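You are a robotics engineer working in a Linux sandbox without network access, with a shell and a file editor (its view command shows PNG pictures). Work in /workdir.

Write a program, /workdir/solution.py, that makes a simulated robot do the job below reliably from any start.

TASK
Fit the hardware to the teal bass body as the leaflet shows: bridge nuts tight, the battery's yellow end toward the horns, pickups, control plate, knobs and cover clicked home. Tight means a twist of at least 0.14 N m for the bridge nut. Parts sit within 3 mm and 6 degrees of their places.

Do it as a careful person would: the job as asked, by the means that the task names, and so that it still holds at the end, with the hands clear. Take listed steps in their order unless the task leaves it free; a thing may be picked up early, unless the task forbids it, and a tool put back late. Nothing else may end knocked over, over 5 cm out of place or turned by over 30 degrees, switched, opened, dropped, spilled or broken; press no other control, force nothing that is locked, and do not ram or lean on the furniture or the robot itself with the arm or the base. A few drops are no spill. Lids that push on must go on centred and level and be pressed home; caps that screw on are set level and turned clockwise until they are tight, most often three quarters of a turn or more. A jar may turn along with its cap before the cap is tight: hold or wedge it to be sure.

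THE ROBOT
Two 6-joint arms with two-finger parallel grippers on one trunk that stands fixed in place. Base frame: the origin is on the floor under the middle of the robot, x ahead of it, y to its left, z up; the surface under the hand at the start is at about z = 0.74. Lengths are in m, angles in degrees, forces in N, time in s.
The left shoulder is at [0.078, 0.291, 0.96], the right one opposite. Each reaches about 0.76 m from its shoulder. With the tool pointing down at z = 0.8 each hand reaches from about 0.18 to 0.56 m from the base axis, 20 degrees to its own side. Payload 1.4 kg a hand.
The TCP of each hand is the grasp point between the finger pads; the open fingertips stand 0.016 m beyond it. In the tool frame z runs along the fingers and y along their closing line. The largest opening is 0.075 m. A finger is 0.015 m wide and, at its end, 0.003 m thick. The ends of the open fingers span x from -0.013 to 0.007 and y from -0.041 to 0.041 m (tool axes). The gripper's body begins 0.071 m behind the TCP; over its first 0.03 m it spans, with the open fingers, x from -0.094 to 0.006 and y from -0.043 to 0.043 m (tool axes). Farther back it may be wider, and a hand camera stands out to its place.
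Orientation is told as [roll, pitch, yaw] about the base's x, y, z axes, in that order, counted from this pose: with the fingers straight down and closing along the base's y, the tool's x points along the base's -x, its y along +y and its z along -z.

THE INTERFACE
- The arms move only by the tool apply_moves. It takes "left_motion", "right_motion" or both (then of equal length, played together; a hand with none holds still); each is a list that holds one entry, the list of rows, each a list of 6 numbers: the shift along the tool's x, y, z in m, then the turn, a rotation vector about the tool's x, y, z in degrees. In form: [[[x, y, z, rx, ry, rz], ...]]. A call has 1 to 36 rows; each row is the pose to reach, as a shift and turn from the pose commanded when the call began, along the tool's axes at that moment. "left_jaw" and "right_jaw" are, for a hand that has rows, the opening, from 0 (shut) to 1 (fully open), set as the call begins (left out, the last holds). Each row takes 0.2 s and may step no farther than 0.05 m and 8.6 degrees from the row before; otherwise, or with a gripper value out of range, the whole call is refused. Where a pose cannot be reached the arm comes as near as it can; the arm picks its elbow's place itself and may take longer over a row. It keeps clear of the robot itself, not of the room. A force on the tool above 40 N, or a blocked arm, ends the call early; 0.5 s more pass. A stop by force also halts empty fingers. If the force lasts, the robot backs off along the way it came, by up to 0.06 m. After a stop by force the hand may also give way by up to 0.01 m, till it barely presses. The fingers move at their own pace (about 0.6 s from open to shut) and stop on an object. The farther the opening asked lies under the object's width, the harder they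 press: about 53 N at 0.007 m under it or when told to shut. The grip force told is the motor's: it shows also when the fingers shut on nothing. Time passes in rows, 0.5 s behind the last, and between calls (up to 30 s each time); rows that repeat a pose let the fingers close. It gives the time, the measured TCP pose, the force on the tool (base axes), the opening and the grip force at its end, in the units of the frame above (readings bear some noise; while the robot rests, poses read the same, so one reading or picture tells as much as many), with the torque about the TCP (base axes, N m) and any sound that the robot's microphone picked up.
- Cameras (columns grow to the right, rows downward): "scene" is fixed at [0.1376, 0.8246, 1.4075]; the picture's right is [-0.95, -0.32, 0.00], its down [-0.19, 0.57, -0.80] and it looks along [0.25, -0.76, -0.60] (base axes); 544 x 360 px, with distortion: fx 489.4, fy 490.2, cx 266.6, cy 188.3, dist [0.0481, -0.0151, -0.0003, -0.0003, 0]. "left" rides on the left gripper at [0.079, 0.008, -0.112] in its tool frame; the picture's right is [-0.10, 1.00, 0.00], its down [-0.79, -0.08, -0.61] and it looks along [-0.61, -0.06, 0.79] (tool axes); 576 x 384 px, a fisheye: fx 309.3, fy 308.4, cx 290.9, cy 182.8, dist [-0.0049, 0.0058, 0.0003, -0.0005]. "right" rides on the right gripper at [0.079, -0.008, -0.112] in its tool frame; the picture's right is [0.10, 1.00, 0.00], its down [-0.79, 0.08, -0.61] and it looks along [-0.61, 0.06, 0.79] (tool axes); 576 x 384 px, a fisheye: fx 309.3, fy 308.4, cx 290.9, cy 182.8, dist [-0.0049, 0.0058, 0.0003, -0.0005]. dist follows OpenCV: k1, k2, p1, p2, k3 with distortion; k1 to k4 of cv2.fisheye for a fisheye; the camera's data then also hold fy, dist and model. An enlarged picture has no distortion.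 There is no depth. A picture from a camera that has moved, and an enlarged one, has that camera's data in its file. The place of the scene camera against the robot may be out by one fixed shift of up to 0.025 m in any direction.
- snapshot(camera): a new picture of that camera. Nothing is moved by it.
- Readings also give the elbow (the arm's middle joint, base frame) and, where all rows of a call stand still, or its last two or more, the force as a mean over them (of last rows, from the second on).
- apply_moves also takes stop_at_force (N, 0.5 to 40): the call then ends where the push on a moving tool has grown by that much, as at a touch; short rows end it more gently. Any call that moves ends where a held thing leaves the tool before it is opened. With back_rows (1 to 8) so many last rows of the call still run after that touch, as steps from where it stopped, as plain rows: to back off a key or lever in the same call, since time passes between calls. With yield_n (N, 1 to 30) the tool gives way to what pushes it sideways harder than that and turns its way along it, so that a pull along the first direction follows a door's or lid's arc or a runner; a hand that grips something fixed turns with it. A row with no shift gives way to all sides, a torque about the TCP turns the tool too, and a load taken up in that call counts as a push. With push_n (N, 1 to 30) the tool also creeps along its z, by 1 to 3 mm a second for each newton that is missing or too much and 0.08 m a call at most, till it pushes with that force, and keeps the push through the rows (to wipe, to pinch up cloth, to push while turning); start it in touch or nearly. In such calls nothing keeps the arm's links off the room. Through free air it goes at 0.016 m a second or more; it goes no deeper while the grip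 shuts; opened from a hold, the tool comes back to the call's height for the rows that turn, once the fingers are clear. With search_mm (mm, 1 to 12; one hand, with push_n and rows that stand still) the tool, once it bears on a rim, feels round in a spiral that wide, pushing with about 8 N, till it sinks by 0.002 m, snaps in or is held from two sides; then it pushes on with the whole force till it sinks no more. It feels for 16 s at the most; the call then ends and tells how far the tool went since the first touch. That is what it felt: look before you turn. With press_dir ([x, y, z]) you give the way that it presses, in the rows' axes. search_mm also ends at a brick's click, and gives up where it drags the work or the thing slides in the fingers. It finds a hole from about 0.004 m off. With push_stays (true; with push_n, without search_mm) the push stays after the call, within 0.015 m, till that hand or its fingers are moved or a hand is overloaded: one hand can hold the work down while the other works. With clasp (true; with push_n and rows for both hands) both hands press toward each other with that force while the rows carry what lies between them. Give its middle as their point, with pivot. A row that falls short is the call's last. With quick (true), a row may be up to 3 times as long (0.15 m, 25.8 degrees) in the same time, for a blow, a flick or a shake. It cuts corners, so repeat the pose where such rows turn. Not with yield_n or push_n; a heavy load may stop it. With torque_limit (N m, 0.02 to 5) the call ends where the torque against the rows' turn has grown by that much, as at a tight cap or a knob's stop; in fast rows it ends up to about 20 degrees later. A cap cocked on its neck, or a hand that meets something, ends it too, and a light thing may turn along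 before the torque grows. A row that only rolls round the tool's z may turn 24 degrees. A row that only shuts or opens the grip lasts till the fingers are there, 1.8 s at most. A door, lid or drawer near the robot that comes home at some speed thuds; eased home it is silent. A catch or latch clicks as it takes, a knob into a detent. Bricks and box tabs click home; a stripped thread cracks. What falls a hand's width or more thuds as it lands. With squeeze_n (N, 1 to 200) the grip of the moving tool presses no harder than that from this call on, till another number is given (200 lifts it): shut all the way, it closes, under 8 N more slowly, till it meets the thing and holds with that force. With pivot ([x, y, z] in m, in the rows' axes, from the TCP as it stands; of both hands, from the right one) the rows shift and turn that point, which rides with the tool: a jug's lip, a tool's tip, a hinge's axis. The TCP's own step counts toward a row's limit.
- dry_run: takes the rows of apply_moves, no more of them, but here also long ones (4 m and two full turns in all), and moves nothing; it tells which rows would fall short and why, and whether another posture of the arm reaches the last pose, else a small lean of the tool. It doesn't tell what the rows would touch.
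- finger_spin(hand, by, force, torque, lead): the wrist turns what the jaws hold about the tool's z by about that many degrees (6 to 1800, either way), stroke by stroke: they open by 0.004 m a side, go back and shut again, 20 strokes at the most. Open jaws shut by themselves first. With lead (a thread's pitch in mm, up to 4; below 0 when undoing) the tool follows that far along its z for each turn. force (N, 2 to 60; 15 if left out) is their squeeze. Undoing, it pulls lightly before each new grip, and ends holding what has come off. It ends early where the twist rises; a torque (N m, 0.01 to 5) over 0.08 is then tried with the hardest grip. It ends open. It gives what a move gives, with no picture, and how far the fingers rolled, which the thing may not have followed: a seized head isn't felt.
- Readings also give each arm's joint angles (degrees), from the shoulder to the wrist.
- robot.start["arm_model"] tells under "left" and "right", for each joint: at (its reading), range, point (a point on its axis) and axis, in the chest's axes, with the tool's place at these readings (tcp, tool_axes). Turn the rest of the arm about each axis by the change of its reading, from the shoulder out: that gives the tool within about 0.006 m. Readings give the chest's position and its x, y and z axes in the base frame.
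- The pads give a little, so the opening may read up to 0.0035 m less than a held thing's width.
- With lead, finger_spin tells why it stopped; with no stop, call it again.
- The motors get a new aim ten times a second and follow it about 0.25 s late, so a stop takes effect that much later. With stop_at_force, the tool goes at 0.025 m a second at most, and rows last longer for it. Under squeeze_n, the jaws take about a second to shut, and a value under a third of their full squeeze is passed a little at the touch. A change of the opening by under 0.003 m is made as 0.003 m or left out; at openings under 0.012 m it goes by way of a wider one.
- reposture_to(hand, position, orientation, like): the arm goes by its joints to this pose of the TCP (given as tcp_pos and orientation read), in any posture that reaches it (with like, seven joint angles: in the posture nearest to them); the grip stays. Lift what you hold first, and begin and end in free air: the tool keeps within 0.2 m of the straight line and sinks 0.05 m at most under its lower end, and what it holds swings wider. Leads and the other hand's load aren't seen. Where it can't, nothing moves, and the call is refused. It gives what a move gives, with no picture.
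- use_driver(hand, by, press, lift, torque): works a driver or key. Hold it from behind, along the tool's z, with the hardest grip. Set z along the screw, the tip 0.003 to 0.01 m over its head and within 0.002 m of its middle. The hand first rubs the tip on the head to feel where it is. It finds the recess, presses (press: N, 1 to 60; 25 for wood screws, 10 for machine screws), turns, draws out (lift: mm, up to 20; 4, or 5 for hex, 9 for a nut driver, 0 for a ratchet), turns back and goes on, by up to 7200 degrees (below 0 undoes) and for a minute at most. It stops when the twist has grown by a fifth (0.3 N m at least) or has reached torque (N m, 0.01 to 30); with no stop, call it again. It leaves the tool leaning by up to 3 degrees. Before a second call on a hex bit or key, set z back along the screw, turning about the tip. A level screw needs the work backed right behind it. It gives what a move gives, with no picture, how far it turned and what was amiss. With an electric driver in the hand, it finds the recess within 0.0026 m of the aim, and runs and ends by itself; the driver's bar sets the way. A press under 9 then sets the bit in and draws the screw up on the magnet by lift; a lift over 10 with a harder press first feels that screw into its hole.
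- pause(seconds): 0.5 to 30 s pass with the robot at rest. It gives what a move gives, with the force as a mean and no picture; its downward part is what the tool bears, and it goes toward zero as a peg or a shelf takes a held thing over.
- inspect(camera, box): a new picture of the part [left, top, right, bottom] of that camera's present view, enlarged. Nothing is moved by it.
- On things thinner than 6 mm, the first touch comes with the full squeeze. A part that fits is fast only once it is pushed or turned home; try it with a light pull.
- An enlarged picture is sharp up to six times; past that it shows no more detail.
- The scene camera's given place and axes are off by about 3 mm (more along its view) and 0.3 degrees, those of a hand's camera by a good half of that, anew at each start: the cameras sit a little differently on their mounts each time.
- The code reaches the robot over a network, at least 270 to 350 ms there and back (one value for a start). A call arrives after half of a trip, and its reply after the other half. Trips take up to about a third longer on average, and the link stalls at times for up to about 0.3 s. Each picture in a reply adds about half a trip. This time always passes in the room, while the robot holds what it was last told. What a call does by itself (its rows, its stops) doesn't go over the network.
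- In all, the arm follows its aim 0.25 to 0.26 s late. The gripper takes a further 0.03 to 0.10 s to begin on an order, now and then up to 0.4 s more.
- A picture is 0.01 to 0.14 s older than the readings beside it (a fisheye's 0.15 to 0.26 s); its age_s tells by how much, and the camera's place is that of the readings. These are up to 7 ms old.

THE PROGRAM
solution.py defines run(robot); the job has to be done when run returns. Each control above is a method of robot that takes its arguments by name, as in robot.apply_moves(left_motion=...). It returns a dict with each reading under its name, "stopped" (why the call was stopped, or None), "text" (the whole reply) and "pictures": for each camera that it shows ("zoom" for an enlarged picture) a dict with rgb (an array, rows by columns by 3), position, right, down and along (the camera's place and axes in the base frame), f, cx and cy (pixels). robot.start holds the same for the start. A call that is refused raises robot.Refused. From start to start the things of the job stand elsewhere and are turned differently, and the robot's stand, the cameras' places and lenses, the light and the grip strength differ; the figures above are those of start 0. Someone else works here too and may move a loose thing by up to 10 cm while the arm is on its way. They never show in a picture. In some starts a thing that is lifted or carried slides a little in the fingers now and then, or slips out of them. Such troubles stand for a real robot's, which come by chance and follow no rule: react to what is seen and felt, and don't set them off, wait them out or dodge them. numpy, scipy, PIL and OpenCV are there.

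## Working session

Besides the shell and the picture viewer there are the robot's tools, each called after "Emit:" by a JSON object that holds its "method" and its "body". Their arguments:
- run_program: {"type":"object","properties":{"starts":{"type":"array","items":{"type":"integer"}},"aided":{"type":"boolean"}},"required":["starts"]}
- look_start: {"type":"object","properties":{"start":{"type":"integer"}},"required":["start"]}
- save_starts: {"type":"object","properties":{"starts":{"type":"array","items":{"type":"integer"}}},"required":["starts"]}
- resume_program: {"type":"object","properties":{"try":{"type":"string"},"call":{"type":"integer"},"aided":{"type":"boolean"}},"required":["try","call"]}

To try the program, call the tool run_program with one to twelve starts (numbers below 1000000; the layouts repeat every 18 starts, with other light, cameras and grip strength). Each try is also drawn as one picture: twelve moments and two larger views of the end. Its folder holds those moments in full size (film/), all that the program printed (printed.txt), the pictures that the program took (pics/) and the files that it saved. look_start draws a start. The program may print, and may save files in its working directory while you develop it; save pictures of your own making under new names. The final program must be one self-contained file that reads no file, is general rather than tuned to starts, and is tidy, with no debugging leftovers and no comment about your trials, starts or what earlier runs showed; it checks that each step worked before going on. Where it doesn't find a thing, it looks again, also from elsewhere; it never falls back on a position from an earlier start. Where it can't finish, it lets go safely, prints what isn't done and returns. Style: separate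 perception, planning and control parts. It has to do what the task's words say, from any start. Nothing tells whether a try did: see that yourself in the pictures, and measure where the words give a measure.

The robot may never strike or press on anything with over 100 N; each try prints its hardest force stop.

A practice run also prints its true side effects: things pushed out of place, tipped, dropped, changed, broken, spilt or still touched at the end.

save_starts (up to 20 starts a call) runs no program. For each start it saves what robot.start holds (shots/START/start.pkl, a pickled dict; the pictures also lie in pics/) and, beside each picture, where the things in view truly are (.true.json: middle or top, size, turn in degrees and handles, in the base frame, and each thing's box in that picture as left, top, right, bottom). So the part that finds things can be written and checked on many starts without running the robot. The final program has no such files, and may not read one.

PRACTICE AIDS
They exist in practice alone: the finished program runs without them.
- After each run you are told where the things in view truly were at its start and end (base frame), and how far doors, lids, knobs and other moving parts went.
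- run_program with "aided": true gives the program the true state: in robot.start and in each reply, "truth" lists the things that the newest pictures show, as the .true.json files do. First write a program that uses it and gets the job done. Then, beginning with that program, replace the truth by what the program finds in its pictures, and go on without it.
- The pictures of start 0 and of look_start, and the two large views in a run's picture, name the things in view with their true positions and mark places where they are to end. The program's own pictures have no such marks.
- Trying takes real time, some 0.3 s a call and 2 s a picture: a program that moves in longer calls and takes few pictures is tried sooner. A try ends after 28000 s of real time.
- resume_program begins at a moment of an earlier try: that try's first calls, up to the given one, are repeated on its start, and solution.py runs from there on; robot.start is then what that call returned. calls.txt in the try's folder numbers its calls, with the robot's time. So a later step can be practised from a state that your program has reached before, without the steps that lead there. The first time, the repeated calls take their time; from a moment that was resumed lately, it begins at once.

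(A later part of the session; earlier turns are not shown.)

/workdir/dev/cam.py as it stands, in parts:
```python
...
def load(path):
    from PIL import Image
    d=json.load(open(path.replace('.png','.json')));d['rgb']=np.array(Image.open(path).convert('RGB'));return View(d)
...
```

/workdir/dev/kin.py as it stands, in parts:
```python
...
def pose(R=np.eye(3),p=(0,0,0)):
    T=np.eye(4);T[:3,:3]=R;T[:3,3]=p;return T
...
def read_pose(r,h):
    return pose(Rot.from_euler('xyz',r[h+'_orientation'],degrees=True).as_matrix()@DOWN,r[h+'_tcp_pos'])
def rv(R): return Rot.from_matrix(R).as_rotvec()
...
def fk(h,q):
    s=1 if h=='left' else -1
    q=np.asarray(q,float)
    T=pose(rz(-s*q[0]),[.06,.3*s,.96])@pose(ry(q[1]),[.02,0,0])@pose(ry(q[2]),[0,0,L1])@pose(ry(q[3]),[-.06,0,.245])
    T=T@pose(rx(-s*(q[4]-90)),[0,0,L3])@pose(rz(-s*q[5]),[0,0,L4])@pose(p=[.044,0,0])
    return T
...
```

View /tmp/a.png

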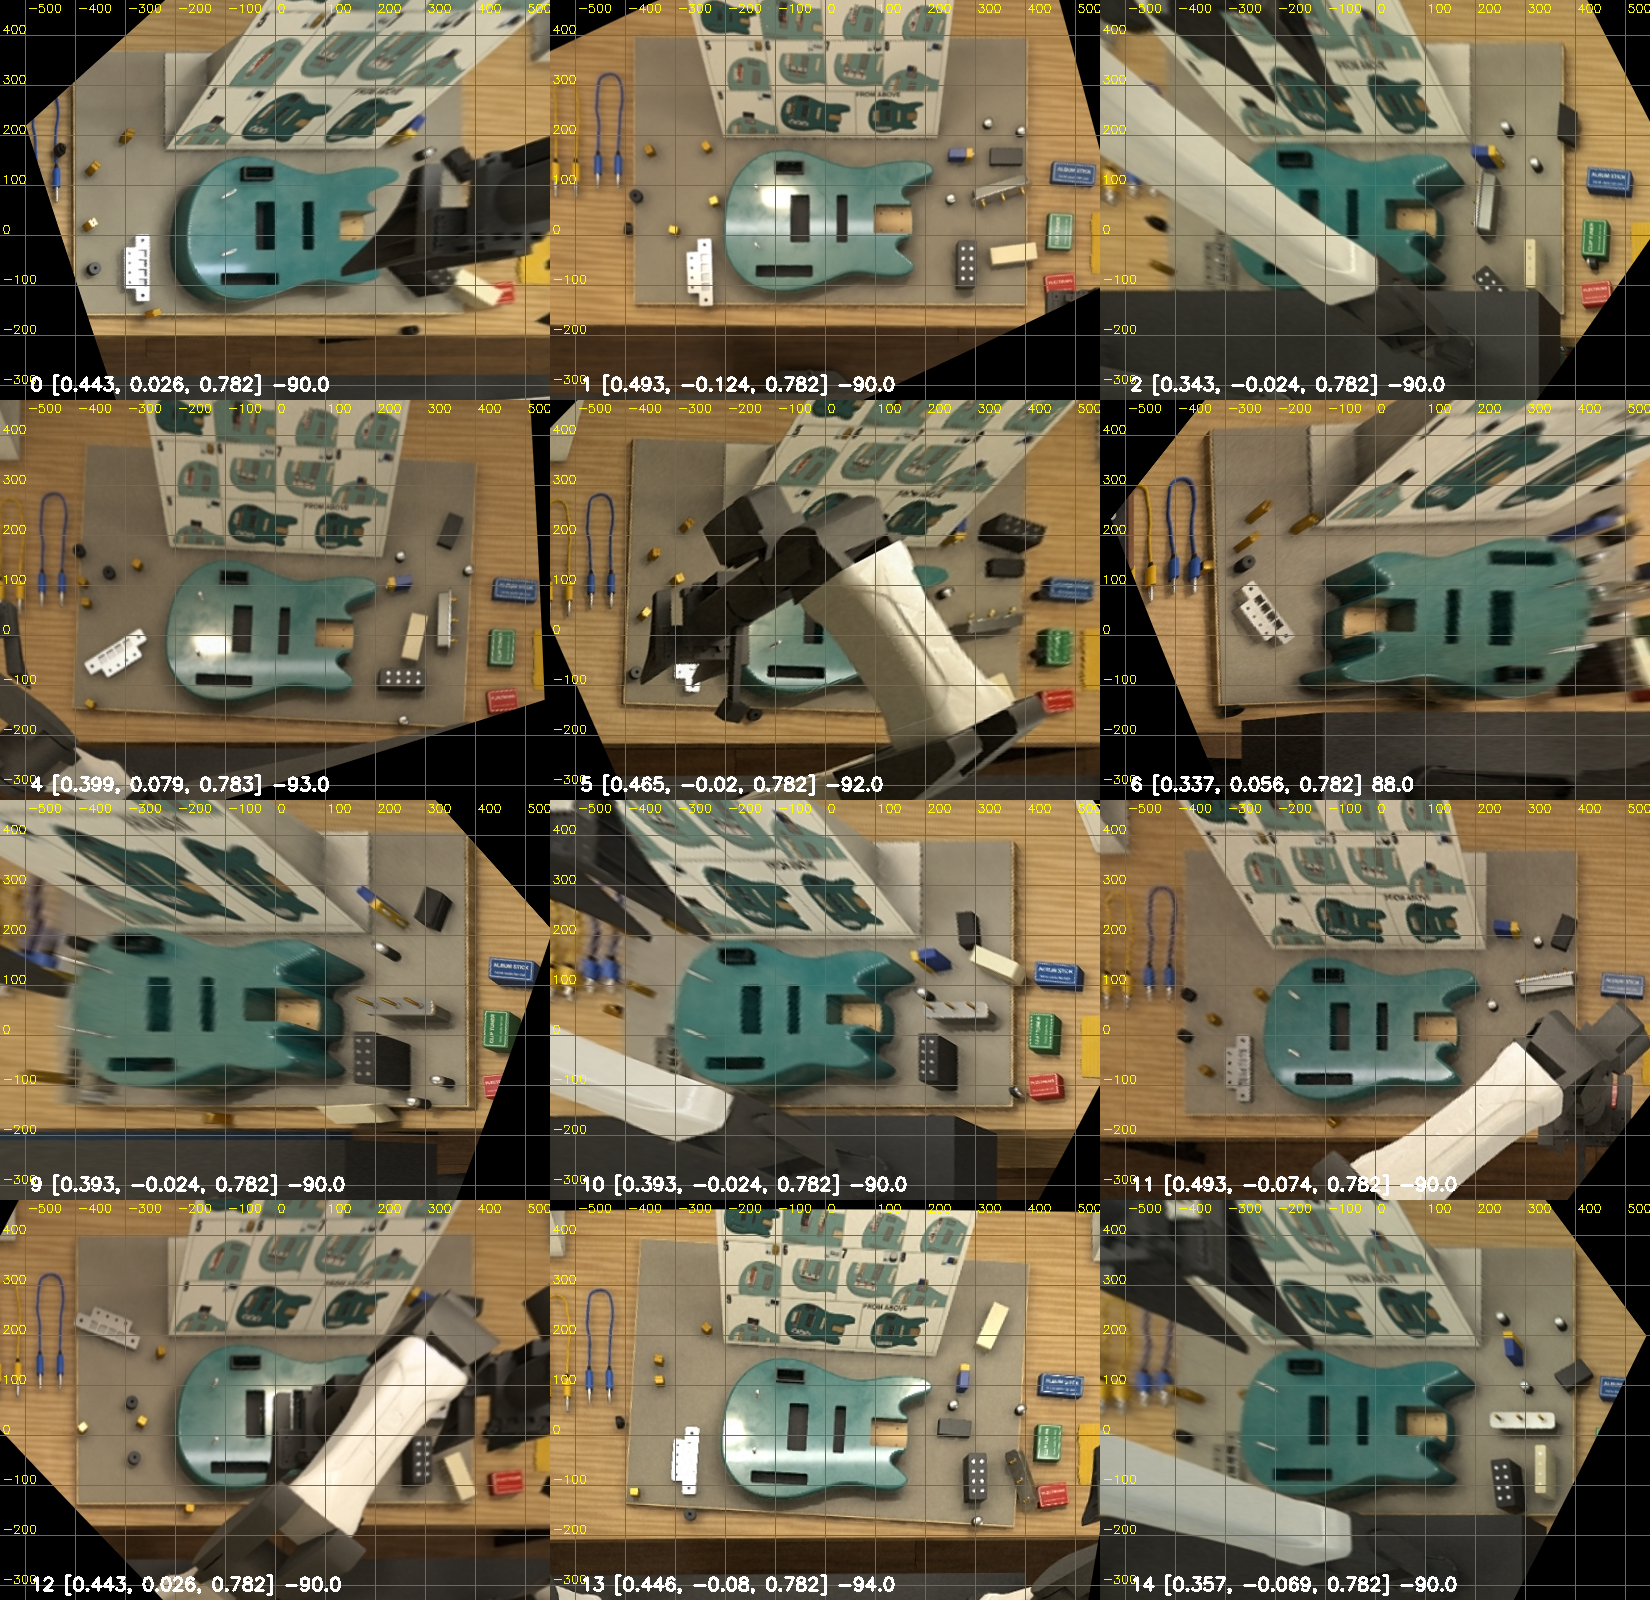

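```bash
mkdir -p /workdir/src; cd /workdir/src; cat > 00_head.py <<'E'
"""Fit the hardware to the teal bass body, in the order of the leaflet.

The file has these parts: geometry, models (arm, hand, body, hardware), perception, planning,
control and the job itself. Lengths are in m and angles in degrees unless a name says otherwise;
the drawings of the models are in mm.
"""
from dataclasses import dataclass, field

import cv2
import numpy as np
from scipy.optimize import least_squares
from scipy.spatial import ConvexHull
from scipy.spatial.transform import Rotation

MM = 0.001
HANDS = ("left", "right")


class Trouble(Exception):
    """A step did not work out; the message says what was seen or felt."""


E
cat > 10_geometry.py <<'E'
# ======================================================================================
# Geometry
# ======================================================================================

X, Y, Z = np.eye(3)


def unit(v):
    v = np.asarray(v, float)
    return v / np.maximum(np.linalg.norm(v, axis=-1, keepdims=True), 1e-12)


def shift(x, y=None, z=None):
    """A translation, or a stack of them, as 4 x 4 matrices."""
    p = np.asarray(x, float) if y is None else np.stack(np.broadcast_arrays(x, y, z), -1)
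    out = np.tile(np.eye(4), p.shape[:-1] + (1, 1))
    out[..., :3, 3] = p
    return out


def turn(axis, degrees=1.0):
    """A rotation by the vector axis * degrees, or a stack of them, as 4 x 4 matrices."""
    v = np.asarray(axis, float) * np.radians(np.asarray(degrees, float))[..., None]
    out = np.tile(np.eye(4), v.shape[:-1] + (1, 1))
    if v.size:
        matrices = Rotation.from_rotvec(v.reshape(-1, 3)).as_matrix()
        out[..., :3, :3] = matrices.reshape(v.shape[:-1] + (3, 3))
    return out


def frame(x, y, z, origin=(0, 0, 0)):
    out = shift(origin)
    out[:3, :3] = np.array([x, y, z], float).T
    return out


def inverse(pose):
    out = np.zeros_like(pose)
    out[..., :3, :3] = np.swapaxes(pose[..., :3, :3], -1, -2)
    out[..., :3, 3] = -(out[..., :3, :3] @ pose[..., :3, 3:])[..., 0]
    out[..., 3, 3] = 1
    return out


def apply(pose, points):
    """Carry points by one pose, or a list of points by each of a stack of poses."""
    points = np.asarray(points, float)
    if pose.ndim == 2:
        return points @ pose[:3, :3].T + pose[:3, 3]
    return points @ np.swapaxes(pose[..., :3, :3], -1, -2) + pose[..., None, :3, 3]


def spin(pose):
    """The rotation of a pose alone."""
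    out = pose.copy()
    out[..., :3, 3] = 0
    return out


def twist(pose):
    """A pose as six numbers: its shift and its rotation vector in degrees."""
    return np.r_[pose[:3, 3], Rotation.from_matrix(pose[:3, :3]).as_rotvec(degrees=True)]


def untwist(numbers):
    return shift(numbers[:3]) @ turn(numbers[3:])


def angle(a, b):
    return np.degrees(np.arccos(np.clip((unit(a) * unit(b)).sum(-1), -1, 1)))


def swing(a, b):
    """The shortest rotation that takes direction a to direction b."""
    axis = np.cross(a, b)
    if np.linalg.norm(axis) < 1e-9:
        axis = np.cross(a, X if abs(unit(a)[0]) < 0.9 else Y)
    return turn(unit(axis), angle(a, b))


def heading(v):
    return np.degrees(np.arctan2(v[..., 1], v[..., 0]))


def gap(a, b):
    """Distance and angle between two poses."""
    return (np.linalg.norm(a[:3, 3] - b[:3, 3]), np.linalg.norm(twist(inverse(a) @ b)[3:]))


DOWN = np.diag([-1.0, 1.0, -1.0, 1.0])


E
cat > 20_arm.py <<'E'
# ======================================================================================
# Models: the arm
# ======================================================================================

class Kinematics:
    """One arm. Its joints truly stand off their readings, by an offset and by sag."""

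    LOW = np.array([-148.0, -88, 2, -88, 2, -118])
    HIGH = np.array([173.0, 118, 175, 88, 178, 118])
    HUB, UPPER, FORE, KINK, WRIST, PALM, CRANK = 0.02, 0.264, 0.245, 0.06, 0.074, 0.1663, 0.044

    def __init__(self, start, hand):
        self.side = 1 if hand == "left" else -1
        points = np.array(start["arm_model"][hand]["point"])
        self.base = np.array([points[0, 0], points[0, 1], points[1, 2]]) + start["chest position"]
        self.offset = np.zeros(6)
        self.sag = np.zeros(3)

    def links(self, q):
        """Frames of the elbow, the two wrist joints and the tool at these true angles."""
        q, s = np.moveaxis(np.asarray(q, float), -1, 0), self.side
        elbow = (shift(self.base) @ turn(Z, -s * q[0]) @ shift(self.HUB, 0, 0) @ turn(Y, q[1])
                 @ shift(0, 0, self.UPPER) @ turn(Y, q[2]))
        wrist = elbow @ shift(-self.KINK, 0, self.FORE) @ turn(Y, q[3])
        palm = wrist @ shift(0, 0, self.WRIST) @ turn(X, -s * (q[4] - 90))
        return elbow, wrist, palm, palm @ turn(Z, -s * q[5]) @ shift(self.CRANK, 0, self.PALM)

    def forward(self, q):
        return self.links(q)[-1]

    def solve(self, tool):
        """True angles for these tool poses; not a number where they are out of reach."""
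        x, z = tool[..., :3, 0], tool[..., :3, 2]
        pivot = tool[..., :3, 3] - self.CRANK * x - self.PALM * z - self.base
        azimuth = np.arctan2(pivot[..., 1], pivot[..., 0])
        out = np.stack([np.cos(azimuth), np.sin(azimuth), 0 * azimuth], -1)
        across = np.cross(Z, out)
        pitch = np.arctan2((z * out).sum(-1), z[..., 2]) % (2 * np.pi)
        a = (pivot * out).sum(-1) - self.HUB - self.WRIST * np.sin(pitch)
        b = pivot[..., 2] - self.WRIST * np.cos(pitch)
        fore = np.hypot(self.FORE, self.KINK)
        cosine = (a * a + b * b - self.UPPER ** 2 - fore ** 2) / (2 * self.UPPER * fore)
        bend = np.arccos(np.where(np.abs(cosine) < 1, cosine, np.nan))
        shoulder = np.arctan2(a, b) - np.arctan2(fore * np.sin(bend),
                                                 self.UPPER + fore * np.cos(bend))
        elbow = bend + np.arctan2(self.KINK, self.FORE)
        yaw = np.arcsin(np.clip((z * across).sum(-1), -1, 1))
        zero = out * np.cos(pitch)[..., None] - Z * np.sin(pitch)[..., None]
        roll = np.arctan2((x * np.cross(z, zero)).sum(-1), (x * zero).sum(-1))
        s = self.side
        return np.degrees(np.stack([-s * azimuth, shoulder, elbow, pitch - shoulder - elbow,
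                                    np.pi / 2 + s * yaw, -s * roll], -1))

    def error(self, q):
        """True angles less their readings."""
        q = np.radians(np.asarray(q, float))
        wrist = 0.12 * np.sin(q[..., 1:4].sum(-1))
        elbow = wrist + 0.48 * np.sin(q[..., 1] + q[..., 2] - np.arctan2(self.KINK, self.FORE))
        shoulder = elbow + 0.85 * np.sin(q[..., 1])
        out = np.zeros(q.shape) + self.offset
        out[..., 1:4] += self.sag * np.stack([shoulder, elbow, wrist], -1)
        return out

    def true_pose(self, read):
        q = self.solve(read)
        return self.forward(q + self.error(q)) if np.isfinite(q).all() else read

    def read_pose(self, q):
        """What the tool reads at these true angles."""
        return self.forward(q - self.error(q - self.error(q)))

    def slack(self, q):
        """Degrees left to the nearest joint limit or to a stretched elbow."""
        read = q - self.error(q)
        room = np.minimum(read - self.LOW, self.HIGH - read).min(-1)
        return np.nan_to_num(np.minimum(room, 0.5 * (read[..., 2] - 24)), nan=-90)


E
cat > 30_shapes.py <<'E'
# ======================================================================================
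# Models: shapes made of convex solids, with the edges that a camera can see of them
# ======================================================================================

# How the colour changes from a material to what usually lies beside it (red, green, blue).
CONTRAST = {"black": (1, 1, 1), "brass": (-1, -0.4, 1.4), "yellow": (-1, -0.4, 1.4),
            "blue": (1, 0.5, -1.2), "cream": (-1, -1, -0.5), "teal": (1, -0.5, -0.3),
            "spot": (-1, -1, -1), "chrome": (0, 0, 0), "steel": (0, 0, 0), "any": (0, 0, 0)}


def rounded(length, width, radius=0.0, x=0.0, y=0.0):
    """Corners of a rectangle, counterclockwise, with rounded corners."""
    arc = np.radians(np.linspace(0, 90, 5 if radius else 1))
    points = [np.c_[x + sx * (length / 2 - radius) + radius * np.cos(arc + k * np.pi / 2),
                    y + sy * (width / 2 - radius) + radius * np.sin(arc + k * np.pi / 2)]
              for k, (sx, sy) in enumerate([(1, 1), (-1, 1), (-1, -1), (1, -1)])]
    return np.vstack(points)


def circle(diameter, x=0.0, y=0.0, sides=24):
    t = np.arange(sides) * 2 * np.pi / sides
    radius = diameter / (1 + np.cos(np.pi / sides))
    return np.c_[x + radius * np.cos(t), y + radius * np.sin(t)]


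def layers(outline, *heights):
    return np.vstack([np.c_[outline, np.full(len(outline), z)] for z in heights])


def brick(length, width, low, high, radius=0.0, x=0.0, y=0.0):
    """Core of a box whose edges are all rounded by that radius."""
    outline = rounded(length - 2 * radius, width - 2 * radius, 0, x, y)
    return layers(outline, low + radius, high - radius)


class Solid:
    """The convex hull of some points (mm), grown by a radius."""

    def __init__(self, points, material="any", radius=0.0):
        hull = ConvexHull(np.asarray(points, float) * MM)
        self.material, self.radius = material, radius * MM
        self.corners = hull.points[hull.vertices]
        self.facets = hull.points[hull.simplices]
        self.normals = hull.equations[:, :3]
        self.planes = np.unique(hull.equations.round(7), axis=0) - [0, 0, 0, self.radius]
        self.creases = []
        for i, others in enumerate(hull.neighbors):
            for k, j in enumerate(others):
                if j > i and angle(self.normals[i], self.normals[j]) > 1:
                    a, b = hull.points[np.delete(hull.simplices[i], k)]
                    self.creases.append((a, b, self.normals[i], self.normals[j]))

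    def depth(self, points):
        """How far the points lie inside (below zero: about how far outside)."""
        return -(points @ self.planes[:, :3].T + self.planes[:, 3]).max(-1)

    def hides(self, eye, points, margin=0.0):
        rate = (points - eye) @ self.planes[:, :3].T
        start = self.planes[:, :3] @ eye + self.planes[:, 3] - margin
        when = -start / np.where(np.abs(rate) < 1e-12, 1e-12, rate)
        enter = np.where(rate < 0, when, 0).max(-1)
        return enter < np.where(rate < 0, 1, np.minimum(when, 1)).min(-1)


@dataclass
class Mark:
    """A line drawn on a face (mm), counterclockwise round its material, seen from outside."""
    points: np.ndarray
    material: str = "any"
    weight: float = 1.0
    normal: tuple = (0, 0, 1)
    closed: bool = True
    fillet: float = 0.0


@dataclass
class Edges:
    points: np.ndarray
    along: np.ndarray
    outward: np.ndarray
    weight: np.ndarray
    contrast: np.ndarray

    def __getitem__(self, keep):
        return Edges(*(column[keep] for column in vars(self).values()))


class Shape:
    """Solids and marks, sampled along their edges and over their faces."""

    def __init__(self, solids, marks=(), step=2.0, creases=0.5):
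        self.solids, self.step = list(solids), step * MM
        rows = []
        for owner, solid in enumerate(self.solids):
            for a, b, first, second in solid.creases:
                sharp = creases if angle(first, second) > 50 else 0.0
                rows += self._sample(a, b, first, second, solid.radius, 1.0, sharp, owner,
                                     solid.material)
        for mark in marks:
            points, normal = mark.points * MM, np.array(mark.normal, float)
            count = len(points) - (not mark.closed)
            for a, b in zip(points[:count], np.roll(points, -1, 0)):
                rows += self._sample(a, b, normal, unit(np.cross(b - a, normal)),
                                     mark.fillet * MM, mark.weight, 0.0, -1, mark.material)
        columns = [np.array(column) for column in zip(*rows)]
        keep = np.ones(len(rows), bool)
        for owner, solid in enumerate(self.solids):
            point, _, first, second, radius = columns[:5]
            for a, b in ((first, second), (second, first)):
                probe = point + a * (radius[:, None] + 0.2 * MM) - b * 0.2 * MM
                keep &= (solid.depth(probe) < 0) | np.isin(columns[7], (owner, -1))
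        (self.point, self.along, self.first, self.second, self.radius, self.weight, self.sharp,
         self.owner, self.contrast) = (column[keep] for column in columns)
        if self.solids:
            self._sample_faces()

    def _sample(self, a, b, first, second, radius, weight, sharp, owner, material):
        length = np.linalg.norm(b - a)
        count = max(1, round(length / self.step))
        share = weight * length / count / self.step
        return [(a + (b - a) * (k + 0.5) / count, unit(b - a), first, second, radius, share,
                 sharp, owner, unit(CONTRAST[material])) for k in range(count)]

    def _sample_faces(self, count=240):
        facets = np.vstack([solid.facets for solid in self.solids])
        normals = np.vstack([solid.normals for solid in self.solids])
        owners = np.concatenate([[k] * len(s.facets) for k, s in enumerate(self.solids)])
        area = np.linalg.norm(np.cross(facets[:, 1] - facets[:, 0], facets[:, 2] - facets[:, 0]),
                              axis=1)
        pick = np.searchsorted(np.cumsum(area) / area.sum(), (np.arange(count) + 0.5) / count)
        mix = np.random.default_rng(0).dirichlet([1.5] * 3, count)
        radius = np.array([solid.radius for solid in self.solids])[owners[pick], None]
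        points = (facets[pick] * mix[..., None]).sum(1) + radius * normals[pick]
        free = np.max([s.depth(points + 0.2 * MM * normals[pick]) for s in self.solids], 0) < 0
        self.skin, self.skin_normal = points[free], normals[pick][free]
        self.skin_owner = owners[pick][free]
        self.hull = np.vstack([solid.corners + solid.radius * 0.85 * np.sign(
            solid.corners - solid.corners.mean(0)) for solid in self.solids])
        self.reach = np.linalg.norm(self.hull, axis=1).max()

    def depth(self, points):
        return np.max([solid.depth(points) for solid in self.solids], 0)

    def hides(self, eye, points, margin=0.0):
        hidden = np.zeros(len(points), bool)
        for solid in self.solids:
            hidden |= solid.hides(eye, points, margin)
        return hidden

    def _unhidden(self, eye, points, owner):
        seen = np.ones(len(points), bool)
        for k, solid in enumerate(self.solids):
            others = owner != k
            if others.any():
                seen[others] &= ~solid.hides(eye, points[others], -0.15 * MM)
        return seen

    def edges(self, eye):
        """The outlines, creases and marks that show from this point of the shape's frame."""
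        sight = unit(eye - self.point)
        a, b = (self.first * sight).sum(1), (self.second * sight).sum(1)
        mark = self.owner < 0
        rim = np.where(mark, (self.radius > 0) & (a > 0.1) & (b < 0.05), a * b < 0)
        flat = mark & (self.radius == 0) & (a > 0.15)
        crease = ~mark & (a > 0.12) & (b > 0.12) & (self.sharp > 0)
        keep = np.flatnonzero(rim | flat | crease)
        middle = unit(self.first[keep] + self.second[keep])
        side = unit(np.cross(self.along[keep], sight[keep]))
        side *= np.sign((side * middle).sum(1, keepdims=True))
        crease, flat = crease[keep], flat[keep]
        outward = np.where(crease[:, None], middle, side)
        points = self.point[keep] + self.radius[keep, None] * outward
        edges = Edges(points, self.along[keep],
                      np.where(flat[:, None], self.second[keep], outward),
                      self.weight[keep] * np.where(crease, self.sharp[keep], 1.0),
                      self.contrast[keep] * ~crease[:, None])
        return edges[self._unhidden(eye, points, self.owner[keep])]

    def faces(self, eye):
        """Points of the faces that show from there, and the solid that each lies on."""
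        facing = (unit(eye - self.skin) * self.skin_normal).sum(1) > 0.2
        points, owner = self.skin[facing], self.skin_owner[facing]
        seen = self._unhidden(eye, points, owner)
        return points[seen], owner[seen]


E
cat > ../dev/build.py <<'E'
import glob,sys
parts=sorted(glob.glob('/workdir/src/*.py'))
text=''.join(open(p).read() for p in parts).rstrip()+'\n'
open('/workdir/dev/lib.py','w').write(text)
if len(sys.argv)>1:
    extra='' if sys.argv[1]=='final' else '\n\n'+''.join(open(f'/workdir/dev/{a}').read() for a in sys.argv[1:])
    open('/workdir/solution.py','w').write(text+extra)
E
cd ../dev; python3 build.py; python3 - <<'E'
import pickle,time
from lib import *
import kin
st=pickle.load(open('/workdir/shots/0/start.pkl','rb'))
for h in HANDS:
    K=Kinematics(st,h);q=np.random.uniform([-60,0,30,-60,30,-110],[60,60,120,80,150,110],(1000,6))
    t=time.time();T=K.forward(q);q2=K.solve(T);print(np.nanmax(abs(q2-q),0),np.isnan(q2).sum(),abs(T[0]-kin.fk(h,q[0])).max(),time.time()-t)
E
```

```text
[2.84217094e-14 2.27373675e-13 4.47641924e-13 3.60000000e+02
 5.68434189e-14 7.10542736e-14] 0 9.999999999998899e-05 0.0035851001739501953
[3.55271368e-14 2.21156427e-13 4.83169060e-13 3.60000000e+02
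 5.68434189e-14 4.26325641e-14] 0 9.999999999998899e-05 0.0026319026947021484
```

```bash
cd /workdir/src; cat > 50_views.py <<'E'
# ======================================================================================
# Perception: pictures, and fitting shapes to their edges
# ======================================================================================

class View:
    """A picture with its lens, the camera's place and the things known to block its sight."""

    def __init__(self, picture):
        self.rgb = np.asarray(picture["rgb"])
        self.size = np.array(self.rgb.shape[1::-1])
        u, _, v = np.linalg.svd(np.array([picture[k] for k in ("right", "down", "along")], float))
        self.pose = frame(*(u @ v), picture["position"])
        self.focal = np.array([picture["f"], picture.get("fy", picture["f"])], float)
        self.centre = np.array([picture["cx"], picture["cy"]], float)
        self.lens, self.dist = picture.get("model"), np.array(picture.get("dist", []), float)
        self.told = self.pose
        self.hand = self.read = None
        self.blockers = []
        self.white = np.ones(3)
        self.cache = {}

    @property
    def eye(self):
        return self.pose[:3, 3]

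    def _pixels(self, local):
        x, y, z, k = local[..., 0], local[..., 1], local[..., 2], self.dist
        if self.lens == "fisheye":
            r = np.hypot(x, y) + 1e-12
            t = np.arctan2(r, z)
            gain = t * np.polyval(np.r_[k[::-1], 1], t * t) / r
            return np.stack([x * gain, y * gain], -1) * self.focal + self.centre
        x, y = x / np.maximum(z, 1e-4), y / np.maximum(z, 1e-4)
        if self.lens:
            r = np.minimum(x * x + y * y, 1.5)
            gain = 1 + r * (k[0] + r * (k[1] + r * k[4]))
            x, y = (x * gain + 2 * k[2] * x * y + k[3] * (r + 2 * x * x),
                    y * gain + 2 * k[3] * x * y + k[2] * (r + 2 * y * y))
        return np.stack([x, y], -1) * self.focal + self.centre

    def project(self, points):
        return self._pixels((np.asarray(points, float) - self.eye) @ self.pose[:3, :3])

    def scale(self, point):
        """Pixels per metre at that point."""
        local = apply(inverse(self.pose), point)
        depth = np.linalg.norm(local) if self.lens == "fisheye" else max(local[2], 0.02)
        return self.focal[0] / depth

    def shows(self, points, border=3, blockers=()):
        pixels = self.project(points)
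        seen = ((pixels > border) & (pixels < self.size - 1 - border)).all(-1)
        mine = [(shape, self.pose @ pose, 1.5 * MM) for shape, pose in self.blockers]
        for shape, pose, margin in mine + list(blockers):
            if seen.any():
                back = inverse(pose)
                seen[seen] = ~shape.hides(apply(back, self.eye), apply(back, points[seen]), margin)
        return seen

    def smooth(self, level):
        """The picture in balanced colours, blurred for steps of 2 ** level pixels."""
        if level not in self.cache:
            image = self.rgb.astype(np.float32) * (self.white.mean() / self.white).astype("f")
            self.cache[level] = cv2.GaussianBlur(image, (0, 0), 0.55 * 2 ** level)
        return self.cache[level]


def sample(image, pixels):
    flat = np.asarray(pixels, np.float32).reshape(-1, 2)
    count = len(flat)
    flat = np.vstack([flat, np.zeros((256 - count % 256, 2), np.float32)]).reshape(-1, 256, 2)
    values = cv2.remap(image, flat, None, cv2.INTER_LINEAR, borderMode=cv2.BORDER_REPLICATE)
    return values.reshape((-1,) + image.shape[2:])[:count].reshape(
        np.shape(pixels)[:-1] + image.shape[2:])


@dataclass
class Match:
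    """Edges of a picture found across the edges of a shape: three for each sample."""
    pixels: np.ndarray
    normal: np.ndarray
    slope: np.ndarray
    offset: np.ndarray
    strength: np.ndarray
    weight: np.ndarray
    grain: float


def match_edges(view, shape, pose, span, pivot, blockers=()):
    """Search the picture within span (m) of each edge; slope is in pixels per m and radian."""
    edges = shape.edges(apply(inverse(pose), view.eye))
    points = apply(pose, edges.points)
    keep = view.shows(points, 3, blockers)
    if keep.sum() < 4:
        return None
    edges, points = edges[keep], points[keep]
    pixels = view.project(points)
    lens = np.stack([view.project(points + 1e-4 * axis) - pixels for axis in (X, Y, Z)], -1) / 1e-4
    scale = np.median(np.linalg.norm(lens, axis=(1, 2))) / np.sqrt(2)
    along = np.einsum("nij,nj->ni", lens, edges.along @ pose[:3, :3].T)
    length = np.linalg.norm(along, axis=1)
    along = unit(along)
    normal = along[:, ::-1] * [1, -1]
    outward = np.einsum("nij,nj->ni", lens, edges.outward @ pose[:3, :3].T)
    normal *= np.where((normal * outward).sum(1, keepdims=True) < 0, -1, 1)
    push = np.einsum("ni,nij->nj", normal, lens)
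    slope = np.c_[push, np.cross(points - pivot, push)]

    reach = max(3.0, span * scale)
    level = int(np.clip(np.log2(reach / 7), 0, 3))
    stride = 2 ** level
    count = int(np.ceil(reach / stride))
    steps = np.arange(-count - 2, count + 3) * stride
    sideways = np.array([-1, 0, 1]) * np.clip(shape.step * scale / 3, 1, 4)
    profile = sample(view.smooth(level), pixels[:, None, None] + steps[:, None, None]
                     * normal[:, None, None] + sideways[:, None] * along[:, None, None]).mean(2)
    change = (profile[:, 2:] - profile[:, :-2]) / 2
    size = np.linalg.norm(change, axis=2) / np.sqrt(3)
    before, here, after = size[:, :-2], size[:, 1:-1], size[:, 2:]
    floor = 1.0 + 0.022 * profile[:, 2:-2].mean(2)
    strength = here ** 2 / (here ** 2 + floor ** 2) * (0.8 + 0.2 * here / (here + 8 * floor))
    strength *= (here >= before) & (here > after)
    strength *= np.where(np.einsum("nsc,nc->ns", change[:, 1:-1], edges.contrast) < 0, 0.15, 1)
    fine = 0.5 * (before - after) / np.minimum(before - 2 * here + after, -1e-6)
    offset = steps[2:-2] + stride * np.clip(fine, -0.5, 0.5)
    best = np.argsort(-strength * np.exp(-0.5 * (offset / reach) ** 2), 1)[:, :3]
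    weight = edges.weight * np.minimum(length / scale, 1)
    return Match(pixels, normal, slope, np.take_along_axis(offset, best, 1),
                 np.take_along_axis(strength, best, 1), weight,
                 max(0.6 * stride, 0.12 * MM * scale))


@dataclass
class Fit:
    """A fitted pose, the share of its edges that the pictures bear out, and how sure it is."""
    pose: np.ndarray
    support: float = 0.0
    length: float = 0.0
    information: np.ndarray = field(default_factory=lambda: np.zeros((6, 6)))


def doubt(position, rotation, axes=np.eye(4)):
    """Information matrix of a pose known to so many mm and degrees along these axes."""
    sigma = np.r_[np.broadcast_to(position, 3) * MM, np.radians(np.broadcast_to(rotation, 3))]
    both = np.kron(np.eye(2), axes[:3, :3])
    return both @ np.diag(sigma ** -2.0) @ both.T


def fit_shape(shape, guess, views, prior, spans, pivot=None, blockers=(), start=None):
    """Move a shape until its edges lie on those of the pictures, searching so many mm."""
    pivot = guess[:3, 3] if pivot is None else pivot

    def placed(move):
        return shift(pivot + move[:3]) @ turn(np.degrees(move[3:])) @ shift(-pivot) @ guess

    move = np.zeros(6)
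    if start is not None:
        change = start @ inverse(guess)
        move = np.r_[apply(change, pivot) - pivot, np.radians(twist(change)[3:])]
    result = Fit(placed(move))
    for span in spans:
        matches = [match_edges(view, shape, placed(move), span * MM, pivot + move[:3], blockers)
                   for view in views]
        matches = [match for match in matches if match]
        if not matches:
            return Fit(placed(move))
        slope, offset, strength, weight = (np.concatenate([getattr(m, k) for m in matches])
                                           for k in ("slope", "offset", "strength", "weight"))
        grain = np.concatenate([np.full(len(m.weight), m.grain) for m in matches])
        wide = span * MM * np.linalg.norm(slope[:, :3], axis=1)
        step = np.zeros(6)
        for share in (0.6, 0.4, 0.25, 0.15, 0.1):
            sigma = np.maximum(share * wide, 1.3 * grain)[:, None]
            miss = offset - (slope @ step)[:, None]
            odds = strength * np.exp(-0.5 * (miss / sigma) ** 2)
            belief = odds / (odds.sum(1, keepdims=True) + 0.25)
            trust = weight / (1.5 * np.maximum(grain, 0.5 * sigma[:, 0])) ** 2
            information = (slope * (trust * belief.sum(1))[:, None]).T @ slope
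            pull = slope.T @ (trust * (belief * miss).sum(1)) - prior @ (move + step)
            step += np.linalg.solve(information + prior, pull)
        move += step
        miss = (offset - (slope @ step)[:, None]) / (2 * grain[:, None])
        borne = (strength * np.exp(-0.5 * miss ** 2)).max(1)
        result = Fit(placed(move), borne @ weight / weight.sum(), weight.sum() * shape.step,
                     information)
    return result


E
cat > ../dev/util.py <<'E'
import pickle,json,cv2,numpy as np,time
from lib import *
np.set_printoptions(suppress=True,precision=2,linewidth=170)
def save(p,im): cv2.imwrite(p,np.ascontiguousarray(im[...,::-1]))
def tile(ims,cols,size=None):
    if size: ims=[cv2.resize(i,size,interpolation=cv2.INTER_AREA) for i in ims]
    ims=list(ims)
    while len(ims)%cols: ims.append(ims[0]*0)
    return np.vstack([np.hstack(ims[i:i+cols]) for i in range(0,len(ims),cols)])
def overlay(v,items,scale=1,gamma=.8,text=None,crop=None,blockers=()):
    im=cv2.resize((255*(v.rgb/255)**gamma).astype(np.uint8),None,fx=scale,fy=scale,interpolation=cv2.INTER_CUBIC)
    cols=[(255,0,255),(0,255,0),(255,60,0),(0,160,255)]
    for k,(shape,pose) in enumerate(items):
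        P=apply(pose,shape.edges(apply(inverse(pose),v.eye)).points);P=P[v.shows(P,0,blockers)]
        for p in (v.project(P)+.5)*scale-.5: cv2.circle(im,(int(p[0]*16),int(p[1]*16)),10,cols[k%4],-1,cv2.LINE_AA,4)
    if text: cv2.putText(im,text,(3,18),0,.6,(255,255,0),2)
    return im
def rectify(v,F,xr,yr,res):
    xs=np.arange(xr[0],xr[1],res);ys=np.arange(yr[1],yr[0],-res)
    X_,Y_=np.meshgrid(xs,ys);P=apply(F,np.stack([X_,Y_,0*X_],-1))
    return cv2.remap(v.rgb,v.project(P).astype(np.float32),None,cv2.INTER_LINEAR)
def grid(im,xr,yr,res,step=0.02):
    im=im.copy()
    for x in np.arange(np.ceil(xr[0]/step)*step,xr[1],step):
        u=int(round((x-xr[0])/res));cv2.line(im,(u,0),(u,im.shape[0]),(255,0,255),1);cv2.putText(im,'%d'%round(x*1000),(u+2,12),0,.4,(255,255,0))
    for y in np.arange(np.ceil(yr[0]/step)*step,yr[1],step):
        u=int(round((yr[1]-y)/res));cv2.line(im,(0,u),(im.shape[1],u),(255,0,255),1);cv2.putText(im,'%d'%round(y*1000),(2,u-2),0,.4,(255,255,0))
    return im
def start_of(s): return pickle.load(open(f'/workdir/shots/{s%18}/start.pkl','rb'))
def truth_of(s):
    d={}
    for c in ['scene','left','right']:
        for t in json.load(open(f'/workdir/shots/{s%18}/pics/000_{c}.true.json'))['things']: d[(t['name'],tuple(t['centre']))]=t
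    return list(d.values())
def read_pose(r,h):
    T=shift(r[h+'_tcp_pos']);T[:3,:3]=Rotation.from_euler('xyz',r[h+'_orientation'],degrees=True).as_matrix();return T@DOWN
def refine_params(make,p0,groups,sig=None,iters=3,span=.8,verbose=True):
    """groups: list of [views, pose, prior(6x6), blockers]; fits shape parameters (mm) and poses together"""
    from scipy.spatial import cKDTree
    names=list(p0);p=np.array([p0[k] for k in names],float);first=p.copy()
    sg=np.array([(sig or {}).get(k,2.) for k in names])
    for g in groups: g.append(g[1].copy()) if len(g)==4 else None
    for it in range(iters):
        shape=make(**dict(zip(names,p)));alts=[make(**dict(zip(names,p+.1*e))) for e in np.eye(len(p))]
        H=np.diag(sg**-2.);b=(first-p)/sg**2;sup=[]
        for g in groups:
            views,pose,prior,bl,guess=g
            f=fit_shape(shape,guess,views,prior,(span*1.5,span),blockers=bl,start=pose);g[1]=pose=f.pose;sup.append(f.support)
            Js=[];rs=[];ws=[]
            for v in views:
                m=match_edges(v,shape,pose,span*MM,pose[:3,3],bl)
                if not m: continue
                def dist(sh):
                    e=sh.edges(apply(inverse(pose),v.eye));P=apply(pose,e.points);uv=v.project(P);t=unit(v.project(P+1e-4*e.along@pose[:3,:3].T)-uv)
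                    n=t[:,::-1]*[1,-1];sc=v.scale(pose[:3,3])*sh.step*2
                    key=lambda uv,n:np.c_[uv,sc*(n[:,0]**2-n[:,1]**2),sc*2*n[:,0]*n[:,1]]
                    d,i=cKDTree(key(uv,n)).query(key(m.pixels,m.normal))
                    return ((uv[i]-m.pixels)*n[i]).sum(1)*np.sign((n[i]*m.normal).sum(1))
                D=np.array([dist(a) for a in alts]).T/.1;D[abs(D)>2*MM*v.scale(pose[:3,3])]=0
                o=m.strength*np.exp(-.5*(m.offset/(max(2.5*m.grain,.3*span*MM*v.scale(pose[:3,3]))))**2);k=o.argmax(1);i=np.arange(len(k))
                Js.append(np.c_[D,m.slope]);rs.append(m.offset[i,k]);ws.append(o[i,k]*m.weight/m.grain**2)
            if not Js: continue
            J=np.vstack(Js);r=np.concatenate(rs);w=np.concatenate(ws);A=(J*w[:,None]).T@J;c=J.T@(w*r);n=len(p)
            dm=np.r_[pose[:3,3]-guess[:3,3],np.radians(twist(pose@inverse(guess))[3:])]
            A[n:,n:]+=prior;c[n:]-=prior@dm;S=A[:n,n:]@np.linalg.inv(A[n:,n:])
            H+=A[:n,:n]-S@A[n:,:n];b+=c[:n]-S@c[n:]
        p+=np.linalg.solve(H,b)
    if verbose: print('support %.2f'%np.mean(sup),' '.join('%s=%.2f(%.2f)'%(k,v,s) for k,v,s in zip(names,p,np.sqrt(np.diag(np.linalg.inv(H))))))
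    return dict(zip(names,p))
E
cat > 40_models.py <<'E'
# ======================================================================================
# Models: the hand, the bass body and its hardware
# ======================================================================================

TIP = 0.016
OPEN = 0.075


def finger_shape(side):
    """A finger with its inner face at y = 0: rows of height, far edge and thickness."""
    def piece(rows):
        return Solid([(x, side * y, 16 - height) for height, far, thick in rows
                      for x in (far, 6.5) for y in (0, thick)], "black")
    return Shape([piece([(0, -6.5, 2), (21, -25, 6.8)]), piece([(21, -25, 6.8), (42, -46, 12)]),
                  piece([(42, -46, 12), (59, -95, 21), (76, -95, 22)])], step=1.5)


FINGERS = {side: finger_shape(side) for side in (1, -1)}
RAILS = Shape([Solid(brick(104, 90, -100, -52, x=-44), "black")], step=50)


def hand_solids(opening):
    """What a hand's own camera sees of it, in the tool's frame."""
    return [(FINGERS[s], shift(0, s * opening / 2, 0)) for s in (1, -1)] + [(RAILS, np.eye(4))]


E
cd ../dev; python3 build.py; cat > ba4.py <<'E'
from util import *
from scipy.interpolate import CubicSpline
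D=pickle.load(open('/tmp/ba1.pkl','rb'))
OUT=np.array([(153,28),(148,36),(141,44),(141,57),(152,68),(172,77),(192,86),(197,96),(185,106),(160,110),(125,108),(90,102),(55,96),(20,100),(-15,112),(-50,125),(-90,129),(-125,121),(-160,100),(-185,65),(-197,20),(-200,-25),(-196,-65),(-180,-100),(-150,-126),(-100,-136),(-60,-133),(-20,-120),(20,-106),(55,-100),(90,-104),(120,-107),(148,-102),(161,-91),(152,-78),(137,-67),(126,-54),(130,-41),(143,-35),(152,-30)],float)
tn=unit(np.gradient(OUT,axis=0));NRM=tn[:,::-1]*[1,-1]
def spline(P,n=6):
    t=np.r_[0,np.cumsum(np.linalg.norm(np.diff(P,axis=0),axis=1)**.5)];k=np.arange(len(P))
    return CubicSpline(t,P)(np.interp(np.arange(0,len(P)-1+1e-6,1/n),k,t))
def make(fil=4,sx=-135.5,sy=55,sh=21,sd=5,bx=-77,by=95,bl=57,bw=26,bh=9,il=51,iw=20,nx=86,nw=56,**o):
    P=OUT+NRM*np.array([o.get(f'o{i}',0) for i in range(len(OUT))])[:,None]
    marks=[Mark(layers(rounded(37.2,91.2,3.4,-55.5),0),'black'),Mark(layers(rounded(21.2,91.2,3.4,24.5),0),'black'),Mark(layers(rounded(109.2,23.2,4.3,-85.5,-100),0),'black')]
    marks+=[Mark(layers(spline(P,4),-fil),'teal',.5,closed=False,fillet=fil),Mark(layers(np.array([(150,nw/2),(nx+3,nw/2),(nx,nw/2-3),(nx,3-nw/2),(nx+3,-nw/2),(150,-nw/2)]),0),closed=False,weight=.5),Mark(layers(rounded(il,iw,0,bx,by),bh),'black')]
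    solids=[Solid(layers(circle(sd,sx,s*sy,12),0,sh),'chrome') for s in(1,-1)]+[Solid(brick(bl,bw,0,bh,0,bx,by),'black')]
    return Shape(solids,marks,2.5)
groups=[]
for e,T in D:
    vs=[View(p) for p in e['pics']];A=read_pose(e['r'],e['h'])
    for v in vs:
        C=inverse(v.pose)@A;v.blockers=[(s,C@p) for s,p in hand_solids(OPEN)];v.pose=T
    groups.append([vs,np.eye(4),doubt(.3,.1),()])
p=dict(sx=-135.5,sy=55,sh=21,sd=5,bx=-77,by=95,bl=57,bw=26,bh=9,il=51,iw=20,nx=86,nw=56,fil=4,**{f'o{i}':-3 for i in range(len(OUT))})
t=time.time()
p=refine_params(make,p,groups,iters=3,span=2.5,verbose=False)
for g in groups: g[2]=doubt(3,1)
p=refine_params(make,p,groups,iters=4,span=.8);print(time.time()-t)
P=OUT+NRM*np.array([p[f'o{i}'] for i in range(len(OUT))])[:,None];print([tuple(x) for x in P.round(1).tolist()])
sh=make(**p)
save('/tmp/a.png',tile([overlay(groups[i][0][1],[(sh,groups[i][1])],1.5) for i in(2,6,8,16)],2))
E
python3 ba4.py
```

```text
support 0.82 sx=-135.69(0.02) sy=54.27(0.02) sh=20.21(0.06) sd=4.75(0.03) bx=-75.50(0.02) by=94.98(0.03) bl=56.12(0.04) bw=24.72(0.04) bh=7.97(0.03) il=50.52(0.05) iw=19.12(0.04) nx=84.56(0.02) nw=55.83(0.04) fil=4.68(0.09) o0=-0.65(0.21) o1=-2.36(0.12) o2=-4.54(0.11) o3=-5.20(0.14) o4=-4.19(0.25) o5=-3.63(1.07) o6=-2.43(0.31) o7=-3.03(0.21) o8=-2.54(0.18) o9=-2.75(0.13) o10=-2.07(0.09) o11=-3.06(0.08) o12=-2.07(0.07) o13=-0.63(0.07) o14=-0.87(0.08) o15=-1.48(0.08) o16=-2.03(0.10) o17=-0.96(0.10) o18=-3.49(0.10) o19=-3.77(0.09) o20=-3.02(0.08) o21=-2.59(0.08) o22=-3.27(0.10) o23=-5.72(0.10) o24=-5.85(0.14) o25=-3.18(0.11) o26=-3.31(0.10) o27=-2.23(0.09) o28=-3.24(0.09) o29=-3.84(0.10) o30=-2.97(0.15) o31=-3.70(0.14) o32=-3.10(0.17) o33=-3.75(0.17) o34=-2.61(0.10) o35=-2.11(0.09) o36=-2.36(0.09) o37=-2.33(0.11) o38=-3.44(0.20)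 o39=0.85(0.57)
57.02028036117554
[(152.4, 27.7), (146.1, 34.6), (136.7, 42.6), (136.3, 59.2), (149.7, 71.5), (170.5, 80.3), (190.5, 87.9), (194.1, 95.0), (184.1, 103.6), (159.9, 107.3), (125.2, 105.9), (90.5, 99.0), (55.1, 93.9), (19.9, 99.4), (-15.3, 111.2), (-50.3, 123.6), (-89.9, 127.0), (-124.6, 120.1), (-157.6, 97.5), (-181.6, 63.4), (-194.0, 19.5), (-197.4, -25.0), (-192.8, -64.2), (-175.4, -96.6), (-147.6, -120.7), (-99.8, -132.8), (-60.6, -129.8), (-20.7, -117.9), (19.2, -102.9), (54.9, -96.2), (90.3, -101.0), (119.9, -103.3), (146.9, -99.1), (157.3, -90.4), (150.2, -79.8), (135.6, -68.5), (123.7, -54.6), (128.3, -39.4), (141.5, -31.9), (152.4, -30.7)]
```

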